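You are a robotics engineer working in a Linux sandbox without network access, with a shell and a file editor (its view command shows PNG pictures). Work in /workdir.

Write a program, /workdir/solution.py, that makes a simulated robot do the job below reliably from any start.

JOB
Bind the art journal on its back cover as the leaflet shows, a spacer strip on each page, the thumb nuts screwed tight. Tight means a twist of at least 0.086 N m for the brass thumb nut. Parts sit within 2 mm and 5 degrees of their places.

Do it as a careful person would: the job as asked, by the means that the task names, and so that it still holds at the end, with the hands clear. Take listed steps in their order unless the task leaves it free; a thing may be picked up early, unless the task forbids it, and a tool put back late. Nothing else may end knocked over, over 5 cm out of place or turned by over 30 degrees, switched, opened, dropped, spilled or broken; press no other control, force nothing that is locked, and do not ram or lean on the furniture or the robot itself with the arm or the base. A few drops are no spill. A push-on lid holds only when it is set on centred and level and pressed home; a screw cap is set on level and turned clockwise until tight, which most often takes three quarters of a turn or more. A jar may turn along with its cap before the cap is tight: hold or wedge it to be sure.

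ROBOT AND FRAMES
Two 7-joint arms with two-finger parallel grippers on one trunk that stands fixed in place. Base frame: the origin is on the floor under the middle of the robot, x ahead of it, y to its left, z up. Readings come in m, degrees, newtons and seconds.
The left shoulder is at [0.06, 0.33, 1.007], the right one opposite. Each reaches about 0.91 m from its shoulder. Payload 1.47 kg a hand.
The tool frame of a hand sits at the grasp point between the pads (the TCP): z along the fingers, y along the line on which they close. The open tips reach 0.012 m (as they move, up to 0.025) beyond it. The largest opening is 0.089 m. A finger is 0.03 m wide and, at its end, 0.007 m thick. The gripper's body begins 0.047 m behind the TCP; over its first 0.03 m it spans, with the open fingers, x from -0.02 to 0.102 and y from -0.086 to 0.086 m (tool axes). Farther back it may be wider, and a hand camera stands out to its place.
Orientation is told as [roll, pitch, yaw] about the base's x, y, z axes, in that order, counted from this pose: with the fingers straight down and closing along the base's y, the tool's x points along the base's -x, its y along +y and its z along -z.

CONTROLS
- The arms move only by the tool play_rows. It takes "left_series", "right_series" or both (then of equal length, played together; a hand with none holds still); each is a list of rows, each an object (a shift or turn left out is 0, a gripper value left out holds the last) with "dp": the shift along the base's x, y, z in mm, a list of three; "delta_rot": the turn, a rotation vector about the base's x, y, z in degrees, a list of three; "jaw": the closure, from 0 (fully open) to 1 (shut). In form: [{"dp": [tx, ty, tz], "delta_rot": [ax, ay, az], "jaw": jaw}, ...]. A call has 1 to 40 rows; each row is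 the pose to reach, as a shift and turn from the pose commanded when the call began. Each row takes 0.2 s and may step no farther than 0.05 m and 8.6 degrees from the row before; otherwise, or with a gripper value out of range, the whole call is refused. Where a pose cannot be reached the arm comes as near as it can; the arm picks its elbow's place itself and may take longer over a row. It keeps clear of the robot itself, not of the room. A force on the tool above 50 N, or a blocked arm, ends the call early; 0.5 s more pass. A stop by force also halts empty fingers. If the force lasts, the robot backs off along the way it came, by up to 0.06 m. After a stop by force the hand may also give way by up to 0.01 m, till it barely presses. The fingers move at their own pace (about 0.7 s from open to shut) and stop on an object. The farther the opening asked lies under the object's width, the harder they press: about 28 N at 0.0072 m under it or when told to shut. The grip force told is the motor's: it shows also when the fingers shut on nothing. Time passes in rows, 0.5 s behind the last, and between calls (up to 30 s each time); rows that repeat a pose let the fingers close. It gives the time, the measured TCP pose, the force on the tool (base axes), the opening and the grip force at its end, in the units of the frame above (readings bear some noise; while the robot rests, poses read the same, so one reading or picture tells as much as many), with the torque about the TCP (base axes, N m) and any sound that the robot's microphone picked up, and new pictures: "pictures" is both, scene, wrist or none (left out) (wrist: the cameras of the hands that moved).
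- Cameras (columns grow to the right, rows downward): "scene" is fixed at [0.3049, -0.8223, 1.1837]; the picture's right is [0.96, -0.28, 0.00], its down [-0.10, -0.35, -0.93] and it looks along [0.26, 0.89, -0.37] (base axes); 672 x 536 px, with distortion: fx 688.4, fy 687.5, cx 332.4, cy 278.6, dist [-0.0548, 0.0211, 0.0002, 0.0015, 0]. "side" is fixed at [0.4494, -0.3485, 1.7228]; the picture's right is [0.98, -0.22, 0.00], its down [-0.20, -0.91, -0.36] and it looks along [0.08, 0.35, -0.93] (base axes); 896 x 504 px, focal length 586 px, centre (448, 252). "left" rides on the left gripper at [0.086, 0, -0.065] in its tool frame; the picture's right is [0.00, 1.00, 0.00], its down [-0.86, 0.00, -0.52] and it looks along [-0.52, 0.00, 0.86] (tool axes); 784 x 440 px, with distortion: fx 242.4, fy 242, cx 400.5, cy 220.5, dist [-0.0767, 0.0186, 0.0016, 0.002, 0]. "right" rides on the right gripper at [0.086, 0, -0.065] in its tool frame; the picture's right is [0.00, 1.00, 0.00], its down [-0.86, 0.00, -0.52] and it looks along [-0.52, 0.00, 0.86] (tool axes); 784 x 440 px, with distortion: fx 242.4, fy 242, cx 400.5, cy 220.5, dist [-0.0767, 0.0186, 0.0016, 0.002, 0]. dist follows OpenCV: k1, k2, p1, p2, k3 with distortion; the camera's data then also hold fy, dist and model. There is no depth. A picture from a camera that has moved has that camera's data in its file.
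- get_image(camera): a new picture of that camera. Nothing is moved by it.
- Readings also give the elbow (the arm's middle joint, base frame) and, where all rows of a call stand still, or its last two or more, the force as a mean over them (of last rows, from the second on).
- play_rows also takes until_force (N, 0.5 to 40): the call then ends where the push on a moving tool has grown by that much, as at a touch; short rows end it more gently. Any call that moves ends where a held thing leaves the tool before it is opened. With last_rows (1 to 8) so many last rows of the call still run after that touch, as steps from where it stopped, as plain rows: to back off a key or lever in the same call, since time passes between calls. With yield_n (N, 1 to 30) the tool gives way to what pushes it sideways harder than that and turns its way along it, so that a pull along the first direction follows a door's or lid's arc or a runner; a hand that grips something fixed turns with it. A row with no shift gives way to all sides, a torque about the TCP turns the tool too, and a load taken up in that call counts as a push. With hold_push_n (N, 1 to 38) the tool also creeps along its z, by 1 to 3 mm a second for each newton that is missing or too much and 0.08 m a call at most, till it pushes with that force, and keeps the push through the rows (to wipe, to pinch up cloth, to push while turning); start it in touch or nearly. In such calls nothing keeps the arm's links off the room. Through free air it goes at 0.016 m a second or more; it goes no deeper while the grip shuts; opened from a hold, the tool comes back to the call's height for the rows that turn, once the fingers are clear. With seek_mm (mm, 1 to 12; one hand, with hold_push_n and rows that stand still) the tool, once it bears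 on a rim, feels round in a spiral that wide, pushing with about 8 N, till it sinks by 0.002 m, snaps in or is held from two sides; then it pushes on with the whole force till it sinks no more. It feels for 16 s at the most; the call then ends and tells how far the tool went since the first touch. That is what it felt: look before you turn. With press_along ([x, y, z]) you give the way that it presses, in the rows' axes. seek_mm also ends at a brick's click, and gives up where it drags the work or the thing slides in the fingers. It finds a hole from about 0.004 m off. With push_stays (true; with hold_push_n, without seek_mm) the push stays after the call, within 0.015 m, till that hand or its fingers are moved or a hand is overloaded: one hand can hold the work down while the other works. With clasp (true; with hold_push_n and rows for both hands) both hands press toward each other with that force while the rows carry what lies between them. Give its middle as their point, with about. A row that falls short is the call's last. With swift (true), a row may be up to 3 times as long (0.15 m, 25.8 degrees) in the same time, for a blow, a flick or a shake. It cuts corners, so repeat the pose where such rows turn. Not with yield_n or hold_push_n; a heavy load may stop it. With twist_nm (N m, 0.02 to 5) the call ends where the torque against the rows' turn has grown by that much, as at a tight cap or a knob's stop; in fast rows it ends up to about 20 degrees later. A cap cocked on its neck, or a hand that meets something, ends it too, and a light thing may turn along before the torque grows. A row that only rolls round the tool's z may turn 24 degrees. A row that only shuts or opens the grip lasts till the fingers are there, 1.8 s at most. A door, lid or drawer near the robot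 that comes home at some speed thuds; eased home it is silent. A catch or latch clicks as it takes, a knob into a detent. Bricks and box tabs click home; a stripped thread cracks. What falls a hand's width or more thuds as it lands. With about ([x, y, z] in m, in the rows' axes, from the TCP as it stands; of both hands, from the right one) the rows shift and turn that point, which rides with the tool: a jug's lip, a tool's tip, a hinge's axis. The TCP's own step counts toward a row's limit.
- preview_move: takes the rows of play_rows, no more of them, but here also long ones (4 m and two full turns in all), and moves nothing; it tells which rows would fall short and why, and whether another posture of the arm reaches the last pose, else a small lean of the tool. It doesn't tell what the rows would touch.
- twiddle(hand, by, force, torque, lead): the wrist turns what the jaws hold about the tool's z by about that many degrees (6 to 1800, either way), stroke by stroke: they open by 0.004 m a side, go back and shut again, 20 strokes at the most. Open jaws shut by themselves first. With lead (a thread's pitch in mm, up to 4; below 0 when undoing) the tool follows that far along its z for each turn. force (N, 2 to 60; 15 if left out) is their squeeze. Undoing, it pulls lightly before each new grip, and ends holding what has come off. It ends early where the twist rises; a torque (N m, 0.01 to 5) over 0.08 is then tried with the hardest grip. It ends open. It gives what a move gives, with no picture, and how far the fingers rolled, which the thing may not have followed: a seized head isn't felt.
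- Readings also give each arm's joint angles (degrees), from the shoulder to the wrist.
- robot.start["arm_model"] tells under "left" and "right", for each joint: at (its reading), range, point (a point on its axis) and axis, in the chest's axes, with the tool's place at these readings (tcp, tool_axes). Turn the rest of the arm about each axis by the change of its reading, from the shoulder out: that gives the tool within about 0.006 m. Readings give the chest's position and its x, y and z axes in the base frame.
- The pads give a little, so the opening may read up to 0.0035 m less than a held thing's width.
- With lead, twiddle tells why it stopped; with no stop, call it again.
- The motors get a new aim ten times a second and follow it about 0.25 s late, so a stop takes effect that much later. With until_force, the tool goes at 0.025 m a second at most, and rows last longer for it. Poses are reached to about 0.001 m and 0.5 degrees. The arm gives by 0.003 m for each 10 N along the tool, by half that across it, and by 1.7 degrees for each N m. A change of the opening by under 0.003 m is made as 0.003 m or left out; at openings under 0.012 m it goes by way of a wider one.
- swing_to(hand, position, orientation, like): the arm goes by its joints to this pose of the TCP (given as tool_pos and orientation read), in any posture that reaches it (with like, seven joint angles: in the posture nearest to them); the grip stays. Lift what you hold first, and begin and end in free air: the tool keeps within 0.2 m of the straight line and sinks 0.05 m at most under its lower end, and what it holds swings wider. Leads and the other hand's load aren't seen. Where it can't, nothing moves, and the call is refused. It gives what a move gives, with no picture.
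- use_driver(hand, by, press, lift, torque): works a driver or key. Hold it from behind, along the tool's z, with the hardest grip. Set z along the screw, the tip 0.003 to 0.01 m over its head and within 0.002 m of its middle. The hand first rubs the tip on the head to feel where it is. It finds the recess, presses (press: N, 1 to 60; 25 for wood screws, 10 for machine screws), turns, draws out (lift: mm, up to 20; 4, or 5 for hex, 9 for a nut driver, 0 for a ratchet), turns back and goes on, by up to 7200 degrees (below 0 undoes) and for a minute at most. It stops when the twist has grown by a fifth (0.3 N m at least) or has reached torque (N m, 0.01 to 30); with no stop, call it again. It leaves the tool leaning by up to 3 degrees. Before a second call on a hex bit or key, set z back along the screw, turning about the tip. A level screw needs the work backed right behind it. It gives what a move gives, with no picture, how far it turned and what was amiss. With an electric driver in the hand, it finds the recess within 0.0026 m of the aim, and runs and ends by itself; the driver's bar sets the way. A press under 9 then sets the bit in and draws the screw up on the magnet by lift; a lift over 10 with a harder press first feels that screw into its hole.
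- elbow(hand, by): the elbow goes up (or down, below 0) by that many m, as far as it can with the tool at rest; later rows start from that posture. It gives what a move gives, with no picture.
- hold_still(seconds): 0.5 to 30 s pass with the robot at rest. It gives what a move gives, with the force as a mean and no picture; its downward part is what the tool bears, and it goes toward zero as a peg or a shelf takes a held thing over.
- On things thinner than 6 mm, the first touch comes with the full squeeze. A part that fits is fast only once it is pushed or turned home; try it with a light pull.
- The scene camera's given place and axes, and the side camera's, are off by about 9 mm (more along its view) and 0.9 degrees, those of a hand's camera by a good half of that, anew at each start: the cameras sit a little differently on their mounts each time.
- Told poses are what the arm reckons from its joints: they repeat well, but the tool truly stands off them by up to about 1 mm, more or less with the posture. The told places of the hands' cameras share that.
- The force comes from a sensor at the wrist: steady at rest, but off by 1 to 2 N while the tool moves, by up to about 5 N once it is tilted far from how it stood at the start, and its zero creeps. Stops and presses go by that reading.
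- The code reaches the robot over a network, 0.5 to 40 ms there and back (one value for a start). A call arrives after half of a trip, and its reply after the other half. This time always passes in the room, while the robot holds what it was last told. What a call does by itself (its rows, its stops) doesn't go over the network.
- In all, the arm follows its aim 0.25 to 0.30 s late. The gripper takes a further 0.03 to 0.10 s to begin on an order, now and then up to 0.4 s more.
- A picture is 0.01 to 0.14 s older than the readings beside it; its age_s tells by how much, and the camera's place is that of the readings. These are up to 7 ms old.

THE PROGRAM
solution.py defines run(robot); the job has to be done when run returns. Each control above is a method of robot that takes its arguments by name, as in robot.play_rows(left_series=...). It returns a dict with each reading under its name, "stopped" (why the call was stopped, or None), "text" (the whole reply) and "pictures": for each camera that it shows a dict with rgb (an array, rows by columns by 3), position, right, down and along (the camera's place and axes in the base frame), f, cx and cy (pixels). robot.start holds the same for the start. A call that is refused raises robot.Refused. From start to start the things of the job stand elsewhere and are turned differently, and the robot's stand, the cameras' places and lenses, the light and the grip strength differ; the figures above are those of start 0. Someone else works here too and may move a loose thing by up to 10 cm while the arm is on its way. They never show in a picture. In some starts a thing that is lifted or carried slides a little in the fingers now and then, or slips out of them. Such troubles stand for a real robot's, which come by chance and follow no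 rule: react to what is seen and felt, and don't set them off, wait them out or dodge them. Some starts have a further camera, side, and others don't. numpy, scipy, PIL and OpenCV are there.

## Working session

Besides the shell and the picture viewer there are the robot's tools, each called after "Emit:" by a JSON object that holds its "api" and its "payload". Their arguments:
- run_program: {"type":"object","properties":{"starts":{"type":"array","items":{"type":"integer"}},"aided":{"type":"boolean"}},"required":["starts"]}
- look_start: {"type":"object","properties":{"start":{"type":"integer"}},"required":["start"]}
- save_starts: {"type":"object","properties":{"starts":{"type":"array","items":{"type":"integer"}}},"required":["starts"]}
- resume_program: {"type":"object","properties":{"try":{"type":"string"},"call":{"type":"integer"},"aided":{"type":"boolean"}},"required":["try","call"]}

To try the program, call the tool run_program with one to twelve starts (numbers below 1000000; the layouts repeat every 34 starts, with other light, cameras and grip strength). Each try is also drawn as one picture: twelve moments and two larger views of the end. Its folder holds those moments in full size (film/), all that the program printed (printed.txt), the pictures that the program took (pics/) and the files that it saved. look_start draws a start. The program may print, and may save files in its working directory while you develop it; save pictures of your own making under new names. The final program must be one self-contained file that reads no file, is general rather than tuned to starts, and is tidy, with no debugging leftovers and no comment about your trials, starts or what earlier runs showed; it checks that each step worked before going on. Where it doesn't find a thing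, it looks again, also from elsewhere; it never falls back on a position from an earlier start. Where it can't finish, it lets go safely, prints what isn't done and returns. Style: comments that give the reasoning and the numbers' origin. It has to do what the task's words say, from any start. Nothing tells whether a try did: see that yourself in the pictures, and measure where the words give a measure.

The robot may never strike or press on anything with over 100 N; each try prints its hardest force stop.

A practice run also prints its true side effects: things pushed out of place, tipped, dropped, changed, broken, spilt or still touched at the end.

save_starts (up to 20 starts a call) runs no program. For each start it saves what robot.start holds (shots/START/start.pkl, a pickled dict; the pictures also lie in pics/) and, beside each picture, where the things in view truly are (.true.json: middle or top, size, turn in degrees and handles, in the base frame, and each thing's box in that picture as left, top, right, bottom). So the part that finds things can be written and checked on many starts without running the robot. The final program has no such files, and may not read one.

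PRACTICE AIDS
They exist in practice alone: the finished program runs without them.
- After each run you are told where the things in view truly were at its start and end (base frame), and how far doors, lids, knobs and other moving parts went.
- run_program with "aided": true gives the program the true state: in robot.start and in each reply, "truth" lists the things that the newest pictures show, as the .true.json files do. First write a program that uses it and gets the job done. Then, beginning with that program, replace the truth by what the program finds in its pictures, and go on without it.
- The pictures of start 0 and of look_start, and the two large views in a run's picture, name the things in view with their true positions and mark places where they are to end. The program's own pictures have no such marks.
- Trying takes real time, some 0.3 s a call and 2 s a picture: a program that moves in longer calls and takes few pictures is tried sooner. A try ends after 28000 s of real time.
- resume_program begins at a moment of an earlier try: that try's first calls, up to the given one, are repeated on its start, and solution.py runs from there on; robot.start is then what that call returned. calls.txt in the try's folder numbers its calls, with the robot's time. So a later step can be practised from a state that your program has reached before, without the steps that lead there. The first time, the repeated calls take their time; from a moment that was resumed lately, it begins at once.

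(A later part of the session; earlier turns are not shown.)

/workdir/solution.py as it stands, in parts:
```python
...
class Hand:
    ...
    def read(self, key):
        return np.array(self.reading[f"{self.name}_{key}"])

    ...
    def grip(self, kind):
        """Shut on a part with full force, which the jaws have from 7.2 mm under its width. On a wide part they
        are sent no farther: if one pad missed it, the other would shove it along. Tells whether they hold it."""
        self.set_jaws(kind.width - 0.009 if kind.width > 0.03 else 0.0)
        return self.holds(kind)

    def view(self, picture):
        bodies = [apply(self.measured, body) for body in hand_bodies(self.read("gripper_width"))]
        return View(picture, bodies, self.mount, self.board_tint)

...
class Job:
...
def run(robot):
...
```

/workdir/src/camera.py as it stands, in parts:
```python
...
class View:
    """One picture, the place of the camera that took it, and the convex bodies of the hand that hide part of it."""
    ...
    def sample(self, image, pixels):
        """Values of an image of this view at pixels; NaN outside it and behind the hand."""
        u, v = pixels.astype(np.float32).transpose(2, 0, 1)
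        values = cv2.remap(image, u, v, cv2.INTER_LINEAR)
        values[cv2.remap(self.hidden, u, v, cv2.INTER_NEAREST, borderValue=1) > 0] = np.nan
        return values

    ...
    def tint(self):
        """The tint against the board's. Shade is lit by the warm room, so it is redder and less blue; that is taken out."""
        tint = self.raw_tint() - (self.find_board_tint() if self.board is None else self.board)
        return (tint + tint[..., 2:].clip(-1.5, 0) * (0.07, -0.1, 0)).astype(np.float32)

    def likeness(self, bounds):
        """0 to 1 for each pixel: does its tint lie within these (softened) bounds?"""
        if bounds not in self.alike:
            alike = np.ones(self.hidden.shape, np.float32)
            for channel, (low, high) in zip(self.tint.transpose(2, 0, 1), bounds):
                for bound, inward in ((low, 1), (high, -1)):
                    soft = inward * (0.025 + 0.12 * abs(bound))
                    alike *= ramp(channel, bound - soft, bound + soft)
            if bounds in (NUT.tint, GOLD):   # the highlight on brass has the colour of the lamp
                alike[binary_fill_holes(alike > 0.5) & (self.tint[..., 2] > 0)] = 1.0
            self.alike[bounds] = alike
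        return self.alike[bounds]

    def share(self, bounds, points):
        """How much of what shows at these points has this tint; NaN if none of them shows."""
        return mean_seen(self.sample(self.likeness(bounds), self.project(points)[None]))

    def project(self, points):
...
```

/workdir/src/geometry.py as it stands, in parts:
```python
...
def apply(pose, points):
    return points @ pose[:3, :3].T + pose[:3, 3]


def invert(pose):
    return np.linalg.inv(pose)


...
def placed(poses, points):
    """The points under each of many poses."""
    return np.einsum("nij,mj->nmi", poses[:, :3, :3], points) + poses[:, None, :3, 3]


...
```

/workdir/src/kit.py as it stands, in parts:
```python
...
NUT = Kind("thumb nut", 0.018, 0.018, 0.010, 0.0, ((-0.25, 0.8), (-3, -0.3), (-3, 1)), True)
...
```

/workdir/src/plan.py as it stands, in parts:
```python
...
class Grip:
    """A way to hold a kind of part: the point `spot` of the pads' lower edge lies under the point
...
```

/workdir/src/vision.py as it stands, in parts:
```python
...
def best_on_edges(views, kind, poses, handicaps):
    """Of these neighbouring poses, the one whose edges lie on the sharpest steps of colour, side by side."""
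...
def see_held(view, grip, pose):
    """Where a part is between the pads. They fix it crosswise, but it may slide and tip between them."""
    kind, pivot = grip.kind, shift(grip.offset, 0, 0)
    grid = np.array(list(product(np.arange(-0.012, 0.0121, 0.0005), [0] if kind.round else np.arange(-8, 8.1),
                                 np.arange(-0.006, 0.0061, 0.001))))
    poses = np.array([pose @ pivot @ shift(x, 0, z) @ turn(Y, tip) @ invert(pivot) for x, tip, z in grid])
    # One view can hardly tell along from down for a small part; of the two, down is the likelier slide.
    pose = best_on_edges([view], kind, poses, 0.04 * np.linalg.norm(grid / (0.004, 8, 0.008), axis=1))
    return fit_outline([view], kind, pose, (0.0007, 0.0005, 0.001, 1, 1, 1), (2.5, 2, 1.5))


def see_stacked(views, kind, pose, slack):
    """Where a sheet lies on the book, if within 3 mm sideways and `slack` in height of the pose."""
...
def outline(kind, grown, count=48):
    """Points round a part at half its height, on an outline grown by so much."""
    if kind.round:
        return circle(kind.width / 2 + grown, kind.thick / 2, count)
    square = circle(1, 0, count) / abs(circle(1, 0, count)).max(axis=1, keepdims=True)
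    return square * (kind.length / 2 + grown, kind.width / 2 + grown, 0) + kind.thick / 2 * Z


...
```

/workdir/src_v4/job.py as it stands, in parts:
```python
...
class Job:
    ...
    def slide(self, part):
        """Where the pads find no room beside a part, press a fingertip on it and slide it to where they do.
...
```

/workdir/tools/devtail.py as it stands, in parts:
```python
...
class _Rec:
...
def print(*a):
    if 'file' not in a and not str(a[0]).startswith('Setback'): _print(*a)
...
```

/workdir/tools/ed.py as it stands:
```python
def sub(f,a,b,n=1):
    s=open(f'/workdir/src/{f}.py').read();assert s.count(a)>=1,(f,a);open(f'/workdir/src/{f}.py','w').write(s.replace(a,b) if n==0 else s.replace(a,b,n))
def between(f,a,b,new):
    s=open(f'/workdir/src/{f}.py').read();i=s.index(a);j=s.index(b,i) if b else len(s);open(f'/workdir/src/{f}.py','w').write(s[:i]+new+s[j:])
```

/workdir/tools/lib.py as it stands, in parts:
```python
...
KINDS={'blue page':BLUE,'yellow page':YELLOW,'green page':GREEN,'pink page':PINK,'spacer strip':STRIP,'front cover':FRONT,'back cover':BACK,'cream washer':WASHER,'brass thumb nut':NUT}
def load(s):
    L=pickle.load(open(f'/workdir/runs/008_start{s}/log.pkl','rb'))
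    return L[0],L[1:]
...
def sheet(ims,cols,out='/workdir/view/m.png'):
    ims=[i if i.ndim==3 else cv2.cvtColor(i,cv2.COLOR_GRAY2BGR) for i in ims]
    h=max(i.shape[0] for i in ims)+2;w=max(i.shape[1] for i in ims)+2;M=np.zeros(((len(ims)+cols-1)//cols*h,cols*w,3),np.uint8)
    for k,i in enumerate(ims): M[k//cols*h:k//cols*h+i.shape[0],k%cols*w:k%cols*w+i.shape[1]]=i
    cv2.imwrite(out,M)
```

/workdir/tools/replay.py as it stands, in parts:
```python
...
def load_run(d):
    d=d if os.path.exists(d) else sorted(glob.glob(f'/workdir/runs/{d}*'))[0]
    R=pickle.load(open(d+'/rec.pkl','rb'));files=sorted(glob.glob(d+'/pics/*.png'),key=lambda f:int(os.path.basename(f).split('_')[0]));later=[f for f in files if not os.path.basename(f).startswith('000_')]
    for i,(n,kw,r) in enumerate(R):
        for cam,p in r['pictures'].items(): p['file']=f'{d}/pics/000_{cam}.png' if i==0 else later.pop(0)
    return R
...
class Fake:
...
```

```bash
cd /workdir; for s in 111 112 114 117 122 123 126 127 132; do echo "== $s"; grep -B2 'held vs grip' runs/020_start$s/log.txt | grep -A1 -B1 'fit thumb' | grep -v '^--' | sed -e 's/yaw [-0-9.]* tip ([-0-9. ]*)//g' -e 's/seat.*//' -e 's/fit thumb nut 1 ([-0-9. ]*)//' | paste - - - | tr -s ' \t' | cut -c1-150; done
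```

```text
== 111
 #390 pic 83 right	 sup (1.00 nan 0.91 nan) b0.02 	 held vs grip (-0.0 0.1 -1.6) 
 #466 pic 88 right	 sup (0.83 nan 1.00 0.32) b0.01 	 held vs grip (-0.3 0.2 -0.9) 
== 112
 #426 pic 87 right	 sup (0.55 nan 0.21 0.48) b0.01 	 held vs grip (9.4 0.1 -6.6) 
 #443 pic 88 right	 sup (0.30 0.32 0.30 0.11) b0.00 	 held vs grip (17.0 0.3 -12.7) 
 #460 pic 89 right	 sup (0.40 0.29 0.13 0.16) b0.01 	 held vs grip (22.4 0.6 -18.6) 
 #502 pic 95 right	 sup (0.53 nan 0.97 nan) b-0.01 	 held vs grip (-0.2 0.0 -2.4) 
 #519 pic 96 right	 sup (0.61 nan 0.98 0.12) b0.00 	 held vs grip (-1.2 0.0 -4.3) 
 #536 pic 97 right	 sup (0.62 nan 0.94 0.44) b0.00 	 held vs grip (-1.4 -0.1 -4.1) 
== 114
 #423 pic 92 right	 sup (0.75 nan 1.00 nan) b0.03 	 held vs grip (0.2 0.3 -0.8) 
 #501 pic 97 left	 sup (1.00 nan 0.83 nan) b0.04 	 held vs grip (-0.2 -0.0 -3.5) 
== 117
 #361 pic 78 left	 sup (0.58 nan 0.92 nan) b0.03 	 held vs grip (0.7 -0.2 0.7) 
 #439 pic 83 right	 sup (0.72 nan 0.99 nan) b0.02 	 held vs grip (-0.0 -0.1 -1.0) 
== 122
 #368 pic 78 right	 sup (0.60 nan 0.15 nan) b0.01 	 held vs grip (5.4 -0.1 -8.2) 
 #385 pic 79 right	 sup (0.60 0.54 0.40 0.34) b-0.00 	 held vs grip (10.2 0.0 -14.4) 
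 #402 pic 80 right	 sup (0.60 0.41 0.35 0.33) b-0.01 	 held vs grip (14.6 -0.1 -19.4) 
 #471 pic 94 left	 sup (0.67 nan 0.92 nan) b0.02 	 held vs grip (-0.2 -0.1 -1.1) 
 #583 pic 99 left	 sup (1.00 nan 0.92 nan) b0.04 	 held vs grip (0.2 -0.0 0.3) 
== 123
 #362 pic 78 right	 sup (1.00 nan 0.92 nan) b0.05 	 held vs grip (-0.6 -0.1 -1.7) 
 #379 pic 79 right	 sup (0.58 0.94 1.00 nan) b0.04 	 held vs grip (-1.6 -0.1 -2.5) 
 #396 pic 80 right	 sup (0.08 nan 1.00 nan) b0.03 	 held vs grip (-1.6 -0.1 -2.3) 
 #435 pic 85 right	 sup (0.58 nan 1.00 nan) b0.03 	 held vs grip (-0.6 0.0 -0.4) 
 #515 pic 90 left	 sup (1.00 nan 1.00 nan) b0.04 	 held vs grip (0.1 -0.1 0.1) 
== 126
 #370 pic 80 left	 sup (1.00 nan 0.92 nan) b0.04 	 held vs grip (-0.4 -0.0 0.0) 
 #462 pic 85 left	 sup (1.00 nan 1.00 nan) b0.04 	 held vs grip (0.3 -0.2 0.1) 
== 127
 #387 pic 85 right	 sup (0.30 0.09 0.00 nan) b-0.00 	 held vs grip (6.1 -0.0 -8.4) 
 #404 pic 86 right	 sup (0.48 0.35 0.30 nan) b-0.01 	 held vs grip (4.2 -0.2 -14.6) 
 #421 pic 87 right	 sup (0.47 0.24 0.50 0.50) b-0.00 	 held vs grip (2.4 -0.2 -20.6) 
 #462 pic 92 left	 sup (0.50 0.13 0.30 0.50) b0.01 	 held vs grip (11.9 0.0 -7.9) 
 #479 pic 93 left	 sup (0.60 0.04 0.07 0.29) b-0.01 	 held vs grip (20.3 0.1 -13.8) 
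 #496 pic 94 left	 sup (0.35 0.14 0.30 0.16) b-0.02 	 held vs grip (32.4 0.2 -20.0) 
 #547 pic 103 left	 sup (0.85 nan 1.00 nan) b0.02 	 held vs grip (-0.5 0.1 -0.8) 
 #661 pic 108 right	 sup (0.60 0.54 0.37 0.62) b0.00 	 held vs grip (7.3 -0.1 -6.3) 
 #678 pic 109 right	 sup (0.20 0.27 0.05 0.48) b0.01 	 held vs grip (14.2 -0.0 -12.2) 
 #695 pic 110 right	 sup (0.45 0.09 0.32 0.28) b-0.02 	 held vs grip (19.5 -0.1 -18.2) 
 #748 pic 119 left	 sup (0.83 nan 1.00 nan) b0.03 	 held vs grip (-0.2 0.0 0.2) 
== 132
 #396 pic 82 right	 sup (1.00 nan 1.00 nan) b0.02 	 held vs grip (0.0 0.1 1.5) 
 #474 pic 87 right	 sup (0.91 nan 1.00 nan) b0.02 	 held vs grip (-0.4 -0.2 0.9) 
```

```bash
cd /workdir; cat tools/pics.py | head -30; python3 tools/pics.py 020s112:87,95,96 020s122:78,94 020s127:85,92,103,108 020s123:78,79 020s111:83 -c 330,230,470,350 -s 2.4 -k 4
```

```text
"""pics.py RUN:N RUN:N ... [-c x0,y0,x1,y1] [-s scale] [-k cols]  -> view/m.png ; N = 'pic N' of the log"""
import sys,glob,os,cv2,numpy as np
a=sys.argv[1:];o={'-c':'200,40,600,380','-s':'1.2','-k':'2'};items=[]
while a:
    x=a.pop(0)
    if x in o: o[x]=a.pop(0)
    else: items.append(x)
x0,y0,x1,y1=map(int,o['-c'].split(','));ims=[]
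for it in items:
    r,ns=it.split(':');d=glob.glob(f'/workdir/runs/{r.replace("s","_start")}')[0]
    F=[f for f in sorted(glob.glob(d+'/pics/*.png'),key=lambda f:int(os.path.basename(f).split('_')[0])) if not os.path.basename(f).startswith('000_')]
    for n in ns.split(','):
        im=cv2.imread(F[int(n)-1])[y0:y1,x0:x1];im=(255*(im/255.)**.75).astype(np.uint8)
        im=cv2.resize(im,None,fx=float(o['-s']),fy=float(o['-s']),interpolation=cv2.INTER_CUBIC);cv2.putText(im,f'{r}:{n}',(3,12),0,.45,(255,255,255));ims.append(im)
k=int(o['-k']);ims+=[ims[0]*0]*(-len(ims)%k)
cv2.imwrite('/workdir/view/m.png',np.vstack([np.hstack(ims[i:i+k]) for i in range(0,len(ims),k)]))
```

View /workdir/view/m.png

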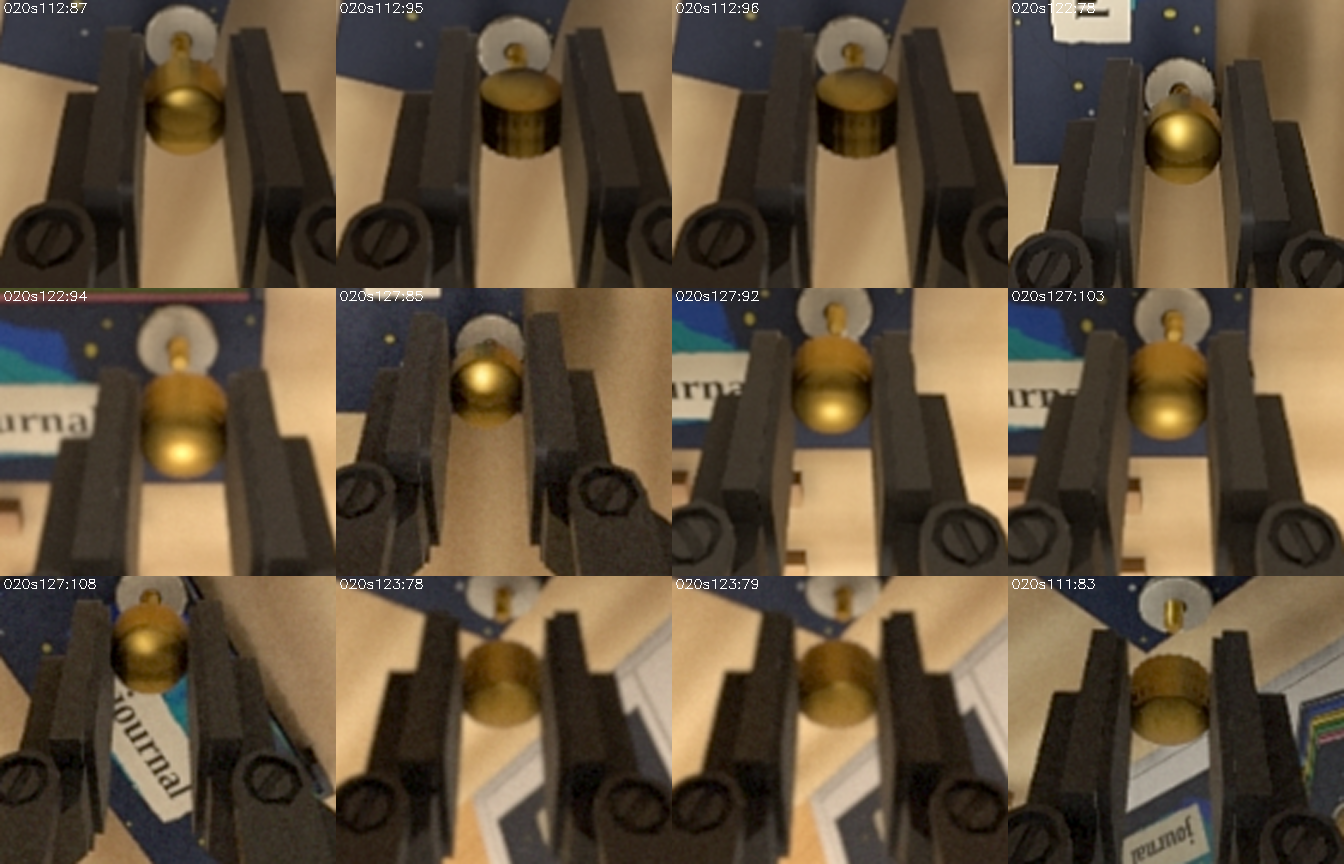

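```bash
cd /workdir; cat tools/rv.py; cat tools/lib.py | head -40; grep -h -B1 'held vs grip' runs/020_*/log.txt | grep -v '^--' | sed -e 's/yaw [-0-9.]* tip ([-0-9. ]*)//g' -e 's/seat.*//' -e 's/ 1 ([-0-9. ]*)//' | paste - - | tr -s ' \t' | grep -v thumb | awk '{n=split($0,a,"grip \\("); split(a[2],b,/[ )]/); if (b[1]^2>1.5 || b[3]^2>4) print}' | cut -c1-120
```

```text
exec(open('/workdir/tools/lib.py').read());sys.path.insert(0,'/workdir/tools')
from replay import load_run,pixels
import re
def runviews(run):
    R=load_run(run);d=glob.glob(f'/workdir/runs/{run}')[0];out=[];st=None
    for n,kw,r in R[1:]:
        if n=='get_image': out.append((kw['camera'],st,r))
        else: st=r
    M={}
    ms=re.findall(r"mount \('\((.*?)\)'",open(d+'/log.txt').read())
    for h,m in zip(('right','left'),ms): M[h]=np.array([float(x) for x in m.split()])/1000
    Bd={}
    def get(i):
        cam,st,r=out[i-1];v=mkview(pixels(r)['pictures'][cam],M[cam],st,cam);v.truth=r.get('truth');v.board=Bd.get(cam);return v
    V=[get(i) for i in range(1,13)]
    for c in('left','right'): Bd[c]=np.median([v.find_board_tint() for v in V if v.cam==c],axis=0)
    get.n=len(out)
    return get
def f(v,k=1000,d=1): return '('+' '.join('%.*f'%(d,x*k) for x in np.ravel(v))+')'
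def pz(p): return f(p[:3,3])+' yaw %.1f tip %s'%(azimuth(p[:3,0]),f(np.degrees(np.arcsin(p[2,:2])),1))
import pickle,sys,time,glob,os,json
for f in ('head','geometry','kit','gripper','camera','vision','survey','room','plan','job'):
    if os.path.exists(f'/workdir/src/{f}.py'): exec(compile(open(f'/workdir/src/{f}.py').read(),f'/workdir/src/{f}.py','exec'))
np.set_printoptions(suppress=True,linewidth=200,precision=3)
STARTS=[0,5,8,11,17,19,22,23,29,31]
KINDS={'blue page':BLUE,'yellow page':YELLOW,'green page':GREEN,'pink page':PINK,'spacer strip':STRIP,'front cover':FRONT,'back cover':BACK,'cream washer':WASHER,'brass thumb nut':NUT}
def load(s):
    L=pickle.load(open(f'/workdir/runs/008_start{s}/log.pkl','rb'))
    return L[0],L[1:]
def toolpose(st,n):
    T=shift(st[n+'_tool_pos']);T[:3,:3]=Rot.from_euler('xyz',st[n+'_orientation'],degrees=True).as_matrix()@np.diag([-1.,1,-1]);return T
def mkview(p,mount,st=None,n=None):
    st=st or p['state'];n=n or p['cam'];v=View(p)
    if n in('left','right'):
        v.tool=toolpose(st,n);v.bodies=[apply(v.tool,b) for b in hand_bodies(st[n+'_gripper_width'])];v.remount(np.zeros(6) if mount is None else mount)
    v.state=st;v.cam=n;return v
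def mounts(): return pickle.load(open('/workdir/view/mounts.pkl','rb'))
def views(s,n=None):
    info,P=load(s);M=mounts()
    return info,[mkview(p,M[s,p['cam']][0]) for p in P if not n or p['cam']==n]
def truth(s):
    th={}
    for f in glob.glob(f'/workdir/shots/{s%34}/pics/*.true.json'):
        for t in json.load(open(f))['things']: th[(t['name'],tuple(t['centre']))]=t
    return list(th.values())
def tpose(t): return shift(*t['centre'][:2],t['foot_top_z'][0])@turn(Z,t['yaw'])
def draw(v,items,scale=2,pad=25,gamma=.7):
    im=cv2.resize((255*(v.rgb[:,:,::-1]/255.)**gamma).astype(np.uint8),None,fx=scale,fy=scale,interpolation=cv2.INTER_CUBIC);allp=[]
    for kind,pose,col in items:
        uv=(v.project(apply(pose,edges_of(kind,pose,v,kind is WASHER)[0]))+.5)*scale-.5;allp.append(uv)
        for q in uv[::1 if not kind.round else 2].round().astype(int):
            if 0<=q[0]<im.shape[1] and 0<=q[1]<im.shape[0]: im[q[1],q[0]]=col;im[q[1],max(q[0]-1,0)]=col
    if pad is None: return im
    uv=np.vstack(allp);a=np.maximum(uv.min(0)-pad*scale,0).astype(int);b=(uv.max(0)+pad*scale).astype(int)
    return im[a[1]:b[1],a[0]:b[0]]
def sheet(ims,cols,out='/workdir/view/m.png'):
    ims=[i if i.ndim==3 else cv2.cvtColor(i,cv2.COLOR_GRAY2BGR) for i in ims]
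    h=max(i.shape[0] for i in ims)+2;w=max(i.shape[1] for i in ims)+2;M=np.zeros(((len(ims)+cols-1)//cols*h,cols*w,3),np.uint8)
    for k,i in enumerate(ims): M[k//cols*h:k//cols*h+i.shape[0],k%cols*w:k%cols*w+i.shape[1]]=i
    cv2.imwrite(out,M)
 fit spacer strip sup (0.87 0.88 0.99 0.84) b0.04 	 held vs grip (-1.3 0.3 -1.7) 
 fit blue page sup (0.97 0.97 0.90 0.93) b-0.01 	 held vs grip (0.2 -0.5 -3.1) 
 fit spacer strip sup (0.92 0.88 0.92 0.93) b0.01 	 held vs grip (-1.7 -0.3 -0.4) 
 fit spacer strip sup (0.88 1.00 0.91 0.93) b0.01 	 held vs grip (-1.6 0.3 -0.7) 
 fit spacer strip sup (0.63 0.97 0.85 0.85) b0.03 	 held vs grip (-1.3 0.2 0.2) 
 fit spacer strip sup (0.78 0.85 0.66 0.84) b0.06 	 held vs grip (-1.3 -0.6 -0.9) 
 fit spacer strip sup (0.96 0.83 0.61 0.84) b0.05 	 held vs grip (-1.3 -0.6 -0.1) 
 fit spacer strip sup (0.88 0.81 0.90 0.97) b0.01 	 held vs grip (-1.8 -0.1 -0.8) 
 fit spacer strip sup (0.89 0.75 1.00 0.81) b0.04 	 held vs grip (-1.3 -0.4 -0.2) 
```

```bash
cd /workdir; cat > tools/heldset.py <<'EOF'
"""heldset.py RUN... : replay with the run's own code, dump the inputs of see_held to view/held_RUN.pkl"""
import sys
exec(open('/workdir/tools/replay.py').read().split("if __name__")[0])
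name=sys.argv[1];R=load_run(name);_REPLAY=True
exec(open(f'/workdir/runs/{name}/solution.py').read())
_LOG=open('/dev/null','w');_Rec.keep=lambda *a:None
def pixels(r):
    r=dict(r);r['pictures']={k:dict(p,rgb=cv2.imread(p['file'])[:,:,::-1].copy()) for k,p in r['pictures'].items()};return r
OUT=[];_sh=see_held
def see_held(view,grip,pose):
    r=_sh(view,grip,pose);d={k:v for k,v in view.__dict__.items() if k not in('alike','colour','tint')}
    OUT.append(dict(run=name,pic=_NPIC[0],view=d,kind=grip.kind.name,grip=dict(grip.__dict__,kind=tuple(grip.kind)),prior=pose,old=r.pose));return r
_fd=Job.find
try: run(Fake(R))
except Done as e: print(e)
pickle.dump(OUT,open(f'/workdir/view/held_{name}.pkl','wb'));print(name,len(OUT))
EOF
ls runs | grep 020_ | grep -v '120\|128\|135' | xargs -P2 -n1 timeout 280 python3 tools/heldset.py 2>&1 | grep -v Warn | tail -20
```

```text
The journal is bound.
020_start111 13
time up
020_start112 18
The journal is bound.
020_start114 13
The journal is bound.
020_start117 13
The journal is bound.
020_start122 16
The journal is bound.
020_start123 16
The journal is bound.
020_start126 13
The journal is bound.
020_start132 13
The journal is bound.
020_start127 22
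```

```bash
cd /workdir; cat > tools/heldtest.py <<'EOF'
exec(open('/workdir/tools/lib.py').read())
D=sum((pickle.load(open(f,'rb')) for f in sorted(glob.glob('/workdir/view/held_*.pkl'))),[])
def mk(d):
    v=View.__new__(View);v.__dict__.update(d['view']);v.alike={};g=Grip.__new__(Grip);g.__dict__.update(d['grip']);g.kind=[k for k in KINDS.values() if k.name==d['kind']][0];return v,g
for a in sys.argv[2:]: exec(open(a).read())
ims=[];last=None
for d in D:
    if not d['kind'].startswith(tuple(sys.argv[1].split(','))): continue
    v,g=mk(d);prior=d['prior']
    if last and last['run']==d['run'] and last['pic']==d['pic']-1: continue
    last=dict(d)
    fit=see_held(v,g,prior);a=(invert(prior)@d['old'])[:3,3]*1e3;b=(invert(prior)@fit.pose)[:3,3]*1e3
    if g.kind is NUT or np.linalg.norm(a-b)>.5: print(d['run'][9:],d['pic'],d['kind'][:5],a.round(1),b.round(1),fit.support.round(2),'tint %.2f'%v.share(g.kind.tint,apply(fit.pose,outline(g.kind,-.003))))
    if g.kind is NUT:
        im=np.dstack([v.likeness(NUT.tint)*255*(1-.5*v.hidden)]*3).astype(np.uint8);ims+=[v.rgb[230:350,350:450,::-1],im[230:350,350:450]]
if ims: sheet(ims,14)
EOF
python3 tools/heldtest.py thumb
```

```text
111 83 thumb [0.1 0.1 0. ] [0.1 0.1 0. ] [1.    nan 0.91  nan] tint 1.00
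111 88 thumb [-0.2  0.2  0.3] [-0.2  0.2  0.3] [0.83  nan 1.   0.32] tint 0.98
112 87 thumb [ 9.6  0.1 -4. ] [ 9.6  0.1 -4. ] [0.55  nan 0.21 0.48] tint 0.33
112 89 thumb [ 5.4  0.3 -5.9] [ 5.4  0.3 -5.9] [0.4  0.29 0.13 0.16] tint 0.00
112 95 thumb [-0.5  0.  -2.1] [-0.5  0.  -2.1] [0.53  nan 0.97  nan] tint 0.74
112 97 thumb [-0.1 -0.1  0.2] [-0.1 -0.1  0.2] [0.62  nan 0.94 0.44] tint 0.73
114 92 thumb [0.1 0.3 1.2] [0.1 0.3 1.2] [0.75  nan 1.    nan] tint 1.00
114 97 thumb [ 0.  -0.  -0.7] [ 0.  -0.  -0.7] [1.    nan 0.83  nan] tint 0.94
117 78 thumb [ 0.6 -0.2  1. ] [ 0.6 -0.2  1. ] [0.58  nan 0.92  nan] tint 1.00
117 83 thumb [-0.  -0.1  0.3] [-0.  -0.1  0.3] [0.72  nan 0.99  nan] tint 0.92
122 78 thumb [ 5.6 -0.1 -6. ] [ 5.6 -0.1 -6. ] [0.6   nan 0.15  nan] tint 0.40
122 80 thumb [ 4.5 -0.1 -5. ] [ 4.5 -0.1 -5. ] [0.6  0.41 0.35 0.33] tint 0.00
122 94 thumb [ 0.1 -0.1  0.2] [ 0.1 -0.1  0.2] [0.67  nan 0.92  nan] tint 1.00
122 99 thumb [ 0.  -0.   0.4] [ 0.  -0.   0.4] [1.    nan 0.92  nan] tint 1.00
123 78 thumb [-0.3 -0.1  0. ] [-0.3 -0.1  0. ] [1.    nan 0.92  nan] tint 1.00
123 80 thumb [0.  0.  0.2] [0.  0.  0.2] [0.08  nan 1.    nan] tint 1.00
123 85 thumb [-0.5  0.   0.2] [-0.5  0.   0.2] [0.58  nan 1.    nan] tint 1.00
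123 90 thumb [ 0.6 -0.1  0.3] [ 0.6 -0.1  0.3] [ 1. nan  1. nan] tint 0.92
126 80 thumb [-0.3 -0.   1.1] [-0.3 -0.   1.1] [1.    nan 0.92  nan] tint 1.00
126 85 thumb [ 0.  -0.2  0.4] [ 0.  -0.2  0.4] [ 1. nan  1. nan] tint 1.00
127 85 thumb [ 6.4 -0.  -5.9] [ 6.4 -0.  -5.9] [0.3  0.09 0.    nan] tint 0.44
127 87 thumb [-1.9  0.  -6.1] [-1.9  0.  -6.1] [0.47 0.24 0.5  0.5 ] tint 0.55
127 92 thumb [11.5  0.  -5.9] [11.5  0.  -5.9] [0.5  0.13 0.3  0.5 ] tint 0.25
127 94 thumb [12.1  0.1 -6.2] [12.1  0.1 -6.2] [0.35 0.14 0.3  0.16] tint 0.06
127 103 thumb [-0.4  0.1 -0. ] [-0.4  0.1 -0. ] [0.85  nan 1.    nan] tint 1.00
127 108 thumb [ 7.  -0.1 -6. ] [ 7.  -0.1 -6. ] [0.6  0.54 0.37 0.62] tint 0.41
127 110 thumb [ 5.3 -0.  -6. ] [ 5.3 -0.  -6. ] [0.45 0.09 0.32 0.28] tint 0.00
127 119 thumb [0.  0.  0.3] [0.  0.  0.3] [0.83  nan 1.    nan] tint 1.00
132 82 thumb [-0.5  0.1  1.2] [-0.5  0.1  1.2] [ 1. nan  1. nan] tint 0.97
132 87 thumb [-0.4 -0.2  1.1] [-0.4 -0.2  1.1] [0.91  nan 1.    nan] tint 1.00
```

View /workdir/view/m.png

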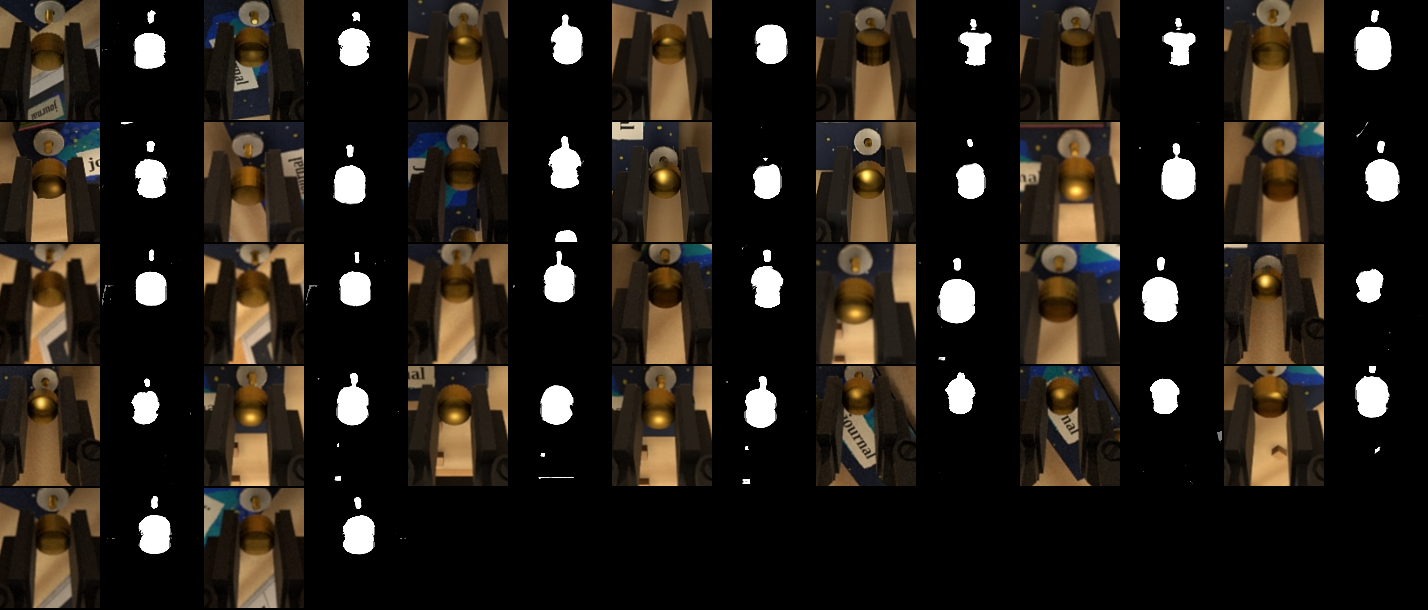

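```bash
cd /workdir; cat > /tmp/e4.py <<'EOF'
exec(open('/workdir/tools/ed.py').read())
sub('vision','''    # One view can hardly tell along from down for a small part; of the two, down is the likelier slide.
    pose = best_on_edges([view], kind, poses, 0.04 * np.linalg.norm(grid / (0.004, 8, 0.008), axis=1))
''','''    # One view can hardly tell along from down for a small part; of the two, down is the likelier slide.
    handicaps = 0.04 * np.linalg.norm(grid / (0.004, 8, 0.008), axis=1)
    # What lies behind a part may have sharper edges than the part has, but not its tint.
    inside = view.sample(view.likeness(kind.tint), view.project(placed(poses, outline(kind, -0.002))))
    pose = best_on_edges([view], kind, poses, handicaps + 0.6 * np.nan_to_num(1 - inside).mean(axis=1))
''')
sub('camera','''            self.alike[bounds] = alike
        return self.alike[bounds]
''','''            self.alike[bounds] = (255 * alike).astype(np.uint8)   # a dozen views keep a dozen of these each
        return self.alike[bounds] / np.float32(255)
''')
EOF
python3 /tmp/e4.py; python3 tools/heldtest.py thumb,was,spa,blue,yel,gre,pin,fro
```

```text
111 22 space [ 0.2  0.4 -0. ] [-0.6  0.4 -1.5] [0.86 0.69 0.97 0.94] tint 0.77
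111 32 space [0.1 0.4 0.2] [-0.3  0.4 -0.4] [0.96 0.91 1.   0.93] tint 0.80
111 63 space [0.9 0.5 2.1] [-0.1  0.7 -1.4] [0.8  0.93 1.   0.96] tint 0.73
111 73 washe [-0.5  0.3 -0.8] [-2.5  0.3 -2.6] [0.82 0.94 1.   0.79] tint 0.97
111 78 washe [-0.1  0.3  0.1] [-1.9  0.4 -2. ] [0.72 0.6  0.63 0.67] tint 0.82
111 83 thumb [0.1 0.1 0. ] [0.1 0.1 0. ] [1.    nan 0.91  nan] tint 1.00
111 88 thumb [-0.2  0.2  0.3] [-0.2  0.2  0.3] [0.83  nan 1.   0.32] tint 0.98
112 24 space [-1.3  0.3 -1.7] [0.4 0.3 3. ] [0.81 0.88 0.99 0.64] tint 0.76
112 48 space [0.1 0.4 0.3] [0.7 0.4 2.3] [0.89 0.94 0.99 0.86] tint 0.74
112 77 washe [-0.   0.2  0.1] [-0.9  0.2 -0.9] [0.9  0.82 1.   0.95] tint 0.83
112 82 washe [-0.4  0.3 -0. ] [-8.1 -0.   3.1] [0.3  0.24 0.29 0.22] tint 0.82
112 87 thumb [ 9.6  0.1 -4. ] [-0.4 -0.1  1. ] [0.73  nan 1.    nan] tint 0.98
112 89 thumb [ 5.4  0.3 -5.9] [-5.9  0.   5.9] [0.17  nan 0.3  0.09] tint 0.28
112 95 thumb [-0.5  0.  -2.1] [-1.  0. -3.] [0.64  nan 0.97  nan] tint 0.74
112 97 thumb [-0.1 -0.1  0.2] [-0.1 -0.1  0.2] [0.62  nan 0.94 0.44] tint 0.73
114 24 space [-0.1  0.   1.2] [-0.3  0.   0.7] [0.96 0.85 0.9  0.92] tint 0.77
114 67 space [-0.2  0.  -0.4] [-0.4  0.  -1.1] [0.9  0.97 1.   0.93] tint 0.80
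114 82 washe [-0.1  0.3  0.2] [-2.4  0.3 -1.9] [0.75 0.92 1.   0.89] tint 0.95
114 92 thumb [0.1 0.3 1.2] [0.1 0.3 1.2] [0.75  nan 1.    nan] tint 1.00
114 97 thumb [ 0.  -0.  -0.7] [ 0.  -0.  -0.7] [1.    nan 0.83  nan] tint 0.94
117 46 space [-1.4 -0.3 -0.4] [-1.1 -0.3  0.2] [0.91 0.9  0.93 0.93] tint 0.82
117 78 thumb [ 0.6 -0.2  1. ] [ 0.6 -0.2  1. ] [0.58  nan 0.92  nan] tint 1.00
117 83 thumb [-0.  -0.1  0.3] [-0.  -0.1  0.3] [0.72  nan 0.99  nan] tint 0.92
122 22 space [-0.4  0.2  0.6] [-0.   0.3  1.7] [0.64 0.96 0.92 0.81] tint 0.83
122 36 space [-1.5  0.3 -0.7] [-1.1  0.3 -0. ] [0.76 1.   0.91 0.92] tint 0.83
122 78 thumb [ 5.6 -0.1 -6. ] [-2.9 -0.3 -5. ] [0.26 0.57 0.92  nan] tint 1.00
122 80 thumb [ 4.5 -0.1 -5. ] [-12.5  -0.1   6.3] [0.59  nan 0.    nan] tint 1.00
122 94 thumb [ 0.1 -0.1  0.2] [ 0.1 -0.1  0.2] [0.75  nan 0.92  nan] tint 1.00
122 99 thumb [ 0.  -0.   0.4] [ 0.  -0.   0.4] [1.    nan 0.92  nan] tint 1.00
123 22 space [-1.4 -0.6 -1.3] [-1.7 -0.6 -0.6] [0.74 0.84 0.66 0.86] tint 0.65
123 46 space [-1.3 -0.6 -0.5] [-0.9 -0.6 -1.1] [0.89 0.85 0.62 0.81] tint 0.66
123 73 washe [0.1 0.2 1. ] [-1.5  0.2 -0.8] [0.77 0.8  0.8  0.92] tint 0.97
123 78 thumb [-0.3 -0.1  0. ] [-0.3 -0.1  0. ] [1.    nan 0.92  nan] tint 1.00
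123 80 thumb [0.  0.  0.2] [0.  0.  0.2] [0.08  nan 1.    nan] tint 1.00
123 85 thumb [-0.5  0.   0.2] [-0.5  0.   0.2] [0.58  nan 1.    nan] tint 1.00
123 90 thumb [ 0.6 -0.1  0.3] [-0.1 -0.1 -0.4] [1.    nan 0.83  nan] tint 0.92
126 46 space [-1.5 -0.4 -0.4] [-0.4 -0.5  0.2] [0.7  0.78 0.99 0.76] tint 0.80
126 80 thumb [-0.3 -0.   1.1] [0.  0.  1.4] [1.    nan 0.92  nan] tint 1.00
126 85 thumb [ 0.  -0.2  0.4] [ 0.  -0.2  0.4] [ 1. nan  1. nan] tint 1.00
127 36 space [-0.6  0.  -0.9] [-1.9  0.1 -2.2] [0.96 0.81 0.61 0.97] tint 0.69
127 53 space [-0.5  0.2  0.2] [-0.9  0.2 -0.4] [0.93 0.88 0.67 0.86] tint 0.80
127 85 thumb [ 6.4 -0.  -5.9] [-1.2 -0.1 -5.7] [0.6   nan 0.92  nan] tint 1.00
127 87 thumb [-1.9  0.  -6.1] [-7.1 -0.2  2.1] [0.7  0.27 0.    nan] tint 1.00
127 92 thumb [11.5  0.  -5.9] [ 0.  -0.   0.1] [0.78  nan 0.83  nan] tint 1.00
127 94 thumb [12.1  0.1 -6.2] [12.1  0.1 -6.2] [0.35 0.14 0.3  0.16] tint 0.06
127 103 thumb [-0.4  0.1 -0. ] [-0.4  0.1 -0. ] [0.85  nan 1.    nan] tint 1.00
127 108 thumb [ 7.  -0.1 -6. ] [-1.6  0.1 -2.7] [0.85  nan 0.83  nan] tint 1.00
127 110 thumb [ 5.3 -0.  -6. ] [-8.9 -0.   1.9] [0.2  0.26 0.31  nan] tint 0.43
127 119 thumb [0.  0.  0.3] [0.  0.  0.3] [0.83  nan 1.    nan] tint 1.00
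132 29 yello [-0.5 -0.1 -0.2] [ 0.1 -0.1 -0.1] [0.59 1.   0.97 0.98] tint 0.95
132 48 space [-0.2 -0.3  0.1] [-0.5 -0.3 -0.4] [0.97 0.96 1.   0.8 ] tint 0.76
132 82 thumb [-0.5  0.1  1.2] [-1.5  0.1  0.2] [0.75  nan 1.    nan] tint 0.98
132 87 thumb [-0.4 -0.2  1.1] [-0.4 -0.2  1.1] [0.91  nan 1.    nan] tint 1.00
```

```bash
cd /workdir; awk '/#3(5[0-9]|6[0-9]|7[0-9]|8[0-9]|9[0-9]) |#4(3[0-9]|4[0-9]) /{p=1} /#4(0[0-9]|5[0-9]) /{p=0} p' runs/020_start123/log.txt | grep -v ' pic \|n40' | cut -c1-150 | sed -e 's/yaw [-0-9.]* tip ([-0-9. ]*)//g' | head -110; grep '^== thumb' runs/020_start123/log.txt | cut -c1-140
```

```text
  #350 t532 r n1  (647.5 -24.4 837.1) F(0.9 0.5 -0.6) Tz-0.02 w89.0  
  #351 t537 r n22  (711.5 18.3 839.8) F(1.3 0.0 0.0) Tz0.00 w25.0  
    fit thumb nut 1 (722.0 16.2 749.2)  sup (0.42 0.75 0.95 1.00) b-0.02 
    fit thumb nut 1 (722.1 16.2 749.0)  sup (0.47 0.92 0.95 1.00) b-0.02 
  #354 t539 r n2  (712.7 18.3 807.4) F(1.4 0.4 -0.2) Tz-0.02 w25.0  
    fit thumb nut 2 (722.4 16.4 748.8)  sup (0.78 0.83 0.79 1.00) b-0.03 
    fit thumb nut 2 (722.3 16.5 748.9)  sup (0.75 0.83 0.68 0.96) b-0.02 
  #357 t544 r n20 until=3 (712.9 19.1 777.2) F(1.5 0.2 -0.4) Tz-0.01 w25.0  
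    left -0.3
  #358 t546 r n2  (712.4 19.3 776.8) F(1.2 0.4 -0.4) Tz-0.02 w17.9  
  #359 t547 r n4  (712.0 19.1 829.4) F(1.1 -0.2 -1.2) Tz0.00 w17.9  
  #360 t549 r n7  (661.0 -58.3 840.5) F(0.8 0.3 -0.6) Tz-0.01 w17.9  
    fit thumb nut 1 (666.8 -67.4 812.7)  sup (1.00 nan 0.92 nan) b0.05 
    held vs grip (-0.6 -0.1 -1.7)  seat (666.1 -67.0 788.0) 
  #363 t551 r n2  (665.3 -55.1 826.9) F(1.0 0.6 -0.5) Tz-0.03 w17.9  
  #364 t552 r n7 until=3 (665.7 -55.1 823.2) F(0.4 0.7 0.3) Tz-0.03 w17.9 STOP the force on the tool ch 
    left 5.4
  #365 t553 r n1  (665.7 -55.1 826.1) F(0.8 0.6 -0.7) Tz-0.04 w17.9  
  #366 t554 r n1  (660.5 -58.5 825.7) F(1.4 0.5 -1.2) Tz-0.03 w17.9  
  #367 t556 r n6 until=3 (660.5 -57.9 823.3) F(0.9 0.6 -0.3) Tz-0.02 w17.9 STOP the force on the tool ch 
    left 5.5
  #369 t565 r n4 until=3 (660.7 -57.7 823.3) F(0.4 0.8 1.4) Tz-0.03 w17.9 STOP the force on the tool ch 
    left 5.5
  #371 t575 r n4 until=3 (660.4 -58.5 823.3) F(0.3 0.6 1.1) Tz-0.02 w17.9 STOP the force on the tool ch 
    left 5.5
  #373 t585 r n4 until=3 (659.8 -57.9 823.2) F(0.5 0.8 0.7) Tz-0.03 w17.9 STOP the force on the tool ch 
    left 5.4
  #375 t595 r n4 until=3 (660.6 -58.3 823.0) F(0.3 0.6 1.2) Tz-0.04 w17.9 STOP the force on the tool ch 
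    left 5.2
  #376 t596 r n2  (661.0 -58.5 840.2) F(1.1 0.4 -1.0) Tz-0.04 w17.9  
  #377 t596 r n1  (661.0 -58.4 841.3) F(0.9 0.3 -0.7) Tz-0.02 w17.9  
    fit thumb nut 1 (667.0 -68.3 812.4)  sup (0.58 0.94 1.00 nan) b0.04 
    held vs grip (-1.6 -0.1 -2.5)  seat (666.1 -67.0 788.0) 
  #380 t598 r n2  (664.9 -54.3 828.1) F(1.2 0.2 -0.5) Tz-0.02 w17.9  
  #381 t600 r n7 until=3 (665.4 -54.4 823.4) F(1.3 0.2 0.2) Tz-0.02 w17.9 STOP the force on the tool ch 
    left 4.8
  #382 t601 r n1  (665.2 -54.5 826.0) F(1.1 0.2 -1.0) Tz-0.02 w17.9  
  #383 t602 r n1  (659.9 -57.4 826.8) F(0.7 0.8 -0.7) Tz-0.02 w17.9  
  #384 t603 r n6 until=3 (660.5 -56.8 823.2) F(1.0 0.6 0.2) Tz-0.02 w17.9 STOP the force on the tool ch 
    left 4.6
  #386 t613 r n3 until=3 (659.9 -57.2 823.0) F(0.1 0.5 1.1) Tz-0.02 w17.9 STOP the force on the tool ch 
    left 4.4
  #388 t623 r n3 until=3 (660.2 -57.1 823.1) F(-0.2 0.4 1.1) Tz-0.02 w17.9 STOP the force on the tool ch 
    left 4.5
  #390 t633 r n3 until=3 (660.6 -57.8 823.1) F(0.1 0.7 1.0) Tz-0.03 w17.9 STOP the force on the tool ch 
    left 4.5
  #392 t642 r n3 until=3 (659.4 -56.9 823.3) F(0.6 1.1 0.9) Tz-0.03 w17.9 STOP the force on the tool ch 
    left 4.7
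  #393 t643 r n2  (659.5 -57.2 841.3) F(0.7 0.5 -0.7) Tz-0.02 w17.9  
  #394 t644 r n1  (660.4 -56.4 841.1) F(1.1 0.8 -0.7) Tz-0.02 w17.9  
    fit thumb nut 1 (666.2 -66.3 812.6)  sup (0.08 nan 1.00 nan) b0.03 
    held vs grip (-1.6 -0.1 -2.3)  seat (666.1 -67.0 788.0) 
  #397 t646 r n2  (664.7 -54.5 826.8) F(0.7 0.5 -0.3) Tz-0.01 w17.9  
  #398 t648 r n6 until=3 (664.9 -54.4 823.2) F(0.7 0.9 0.0) Tz-0.03 w17.9 STOP the force on the tool ch 
    left 4.8
  #399 t648 r n1  (665.1 -54.5 826.2) F(0.8 0.7 -0.7) Tz-0.03 w17.9  
  #430 t724 r n20 until=3 (538.1 210.7 777.2) F(1.2 0.6 -0.2) Tz0.00 w25.0  
    left -0.0
  #431 t725 r n2  (538.0 210.6 777.0) F(1.5 0.6 -0.4) Tz0.01 w17.3  
  #432 t726 r n2  (538.2 210.7 797.8) F(1.6 0.3 -0.7) Tz0.00 w17.3  
  #433 t730 r n16  (667.8 -67.0 840.8) F(1.3 0.8 -0.4) Tz0.02 w17.3  
    fit thumb nut 1 (667.5 -66.4 812.8)  sup (0.58 nan 1.00 nan) b0.03 
    held vs grip (-0.6 0.0 -0.4)  seat (667.5 -66.1 788.5) 
  #436 t732 r n2  (672.2 -63.5 826.4) F(1.4 0.4 -0.5) Tz0.02 w17.3  
  #437 t733 r n6 until=3 (672.3 -63.6 823.3) F(0.8 1.0 0.5) Tz0.01 w17.3 STOP the force on the tool ch 
    left 5.1
  #438 t734 r n1  (671.9 -63.7 826.4) F(1.3 0.7 -0.3) Tz0.00 w17.3  
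  #439 t735 r n1  (667.4 -65.4 826.2) F(1.3 0.5 -0.4) Tz0.01 w17.3  
  #440 t736 r n6 until=3 (667.9 -65.7 823.1) F(1.6 1.0 0.0) Tz0.01 w17.3 STOP the force on the tool ch 
    left 4.9
  #442 t746 r n3 until=3 (667.3 -67.3 820.2) F(2.3 -1.5 0.1) Tz0.00 w17.3 STOP the force on the tool ch 
    left 2.0
  #443 t748 r n8  (666.9 -67.2 819.8) F(0.6 -2.5 1.9) Tz0.01 w17.3  
  #444 t749 r n2  (667.4 -66.3 819.1) F(1.2 0.3 0.1) Tz0.00 w27.5  
    stroke 0.0 (np.int64(90), 200)
  #445 t750 r n2  (667.6 -66.1 838.8) F(1.2 0.4 -0.5) Tz0.00 w27.5  
  #446 t752 r n5  (667.5 -66.2 837.9) F(1.1 0.8 -0.3) Tz-0.01 w27.5  
  #447 t754 r n5 until=5 (667.3 -66.8 817.7) F(1.2 0.8 0.1) Tz0.00 w27.5  
  #448 t755 r n2  (667.0 -66.7 817.2) F(0.6 1.3 -0.1) Tz0.00 w17.3  
  #449 t760 r n25 twist=0.125 (667.6 -66.0 816.8) F(1.2 2.7 0.2) Tz-0.01 w17.3  
== thumb nut (721.2 16.1 749.3) yaw -90.1 tip (0.0 0.0) right roll -8 pitch 0 off 0 c51 facing -105 cpu 59 wall 948
== thumb nut (541.7 211.1 749.0) yaw 165.1 tip (0.0 0.0) right roll 4 pitch 0 off 0 c16 facing -75 cpu 62 wall 1564
== thumb nut (668.3 69.0 748.5) yaw -90.1 tip (0.0 0.0) left roll 0 pitch 0 off 0 c9 facing 0 cpu 65 wall 2279
```

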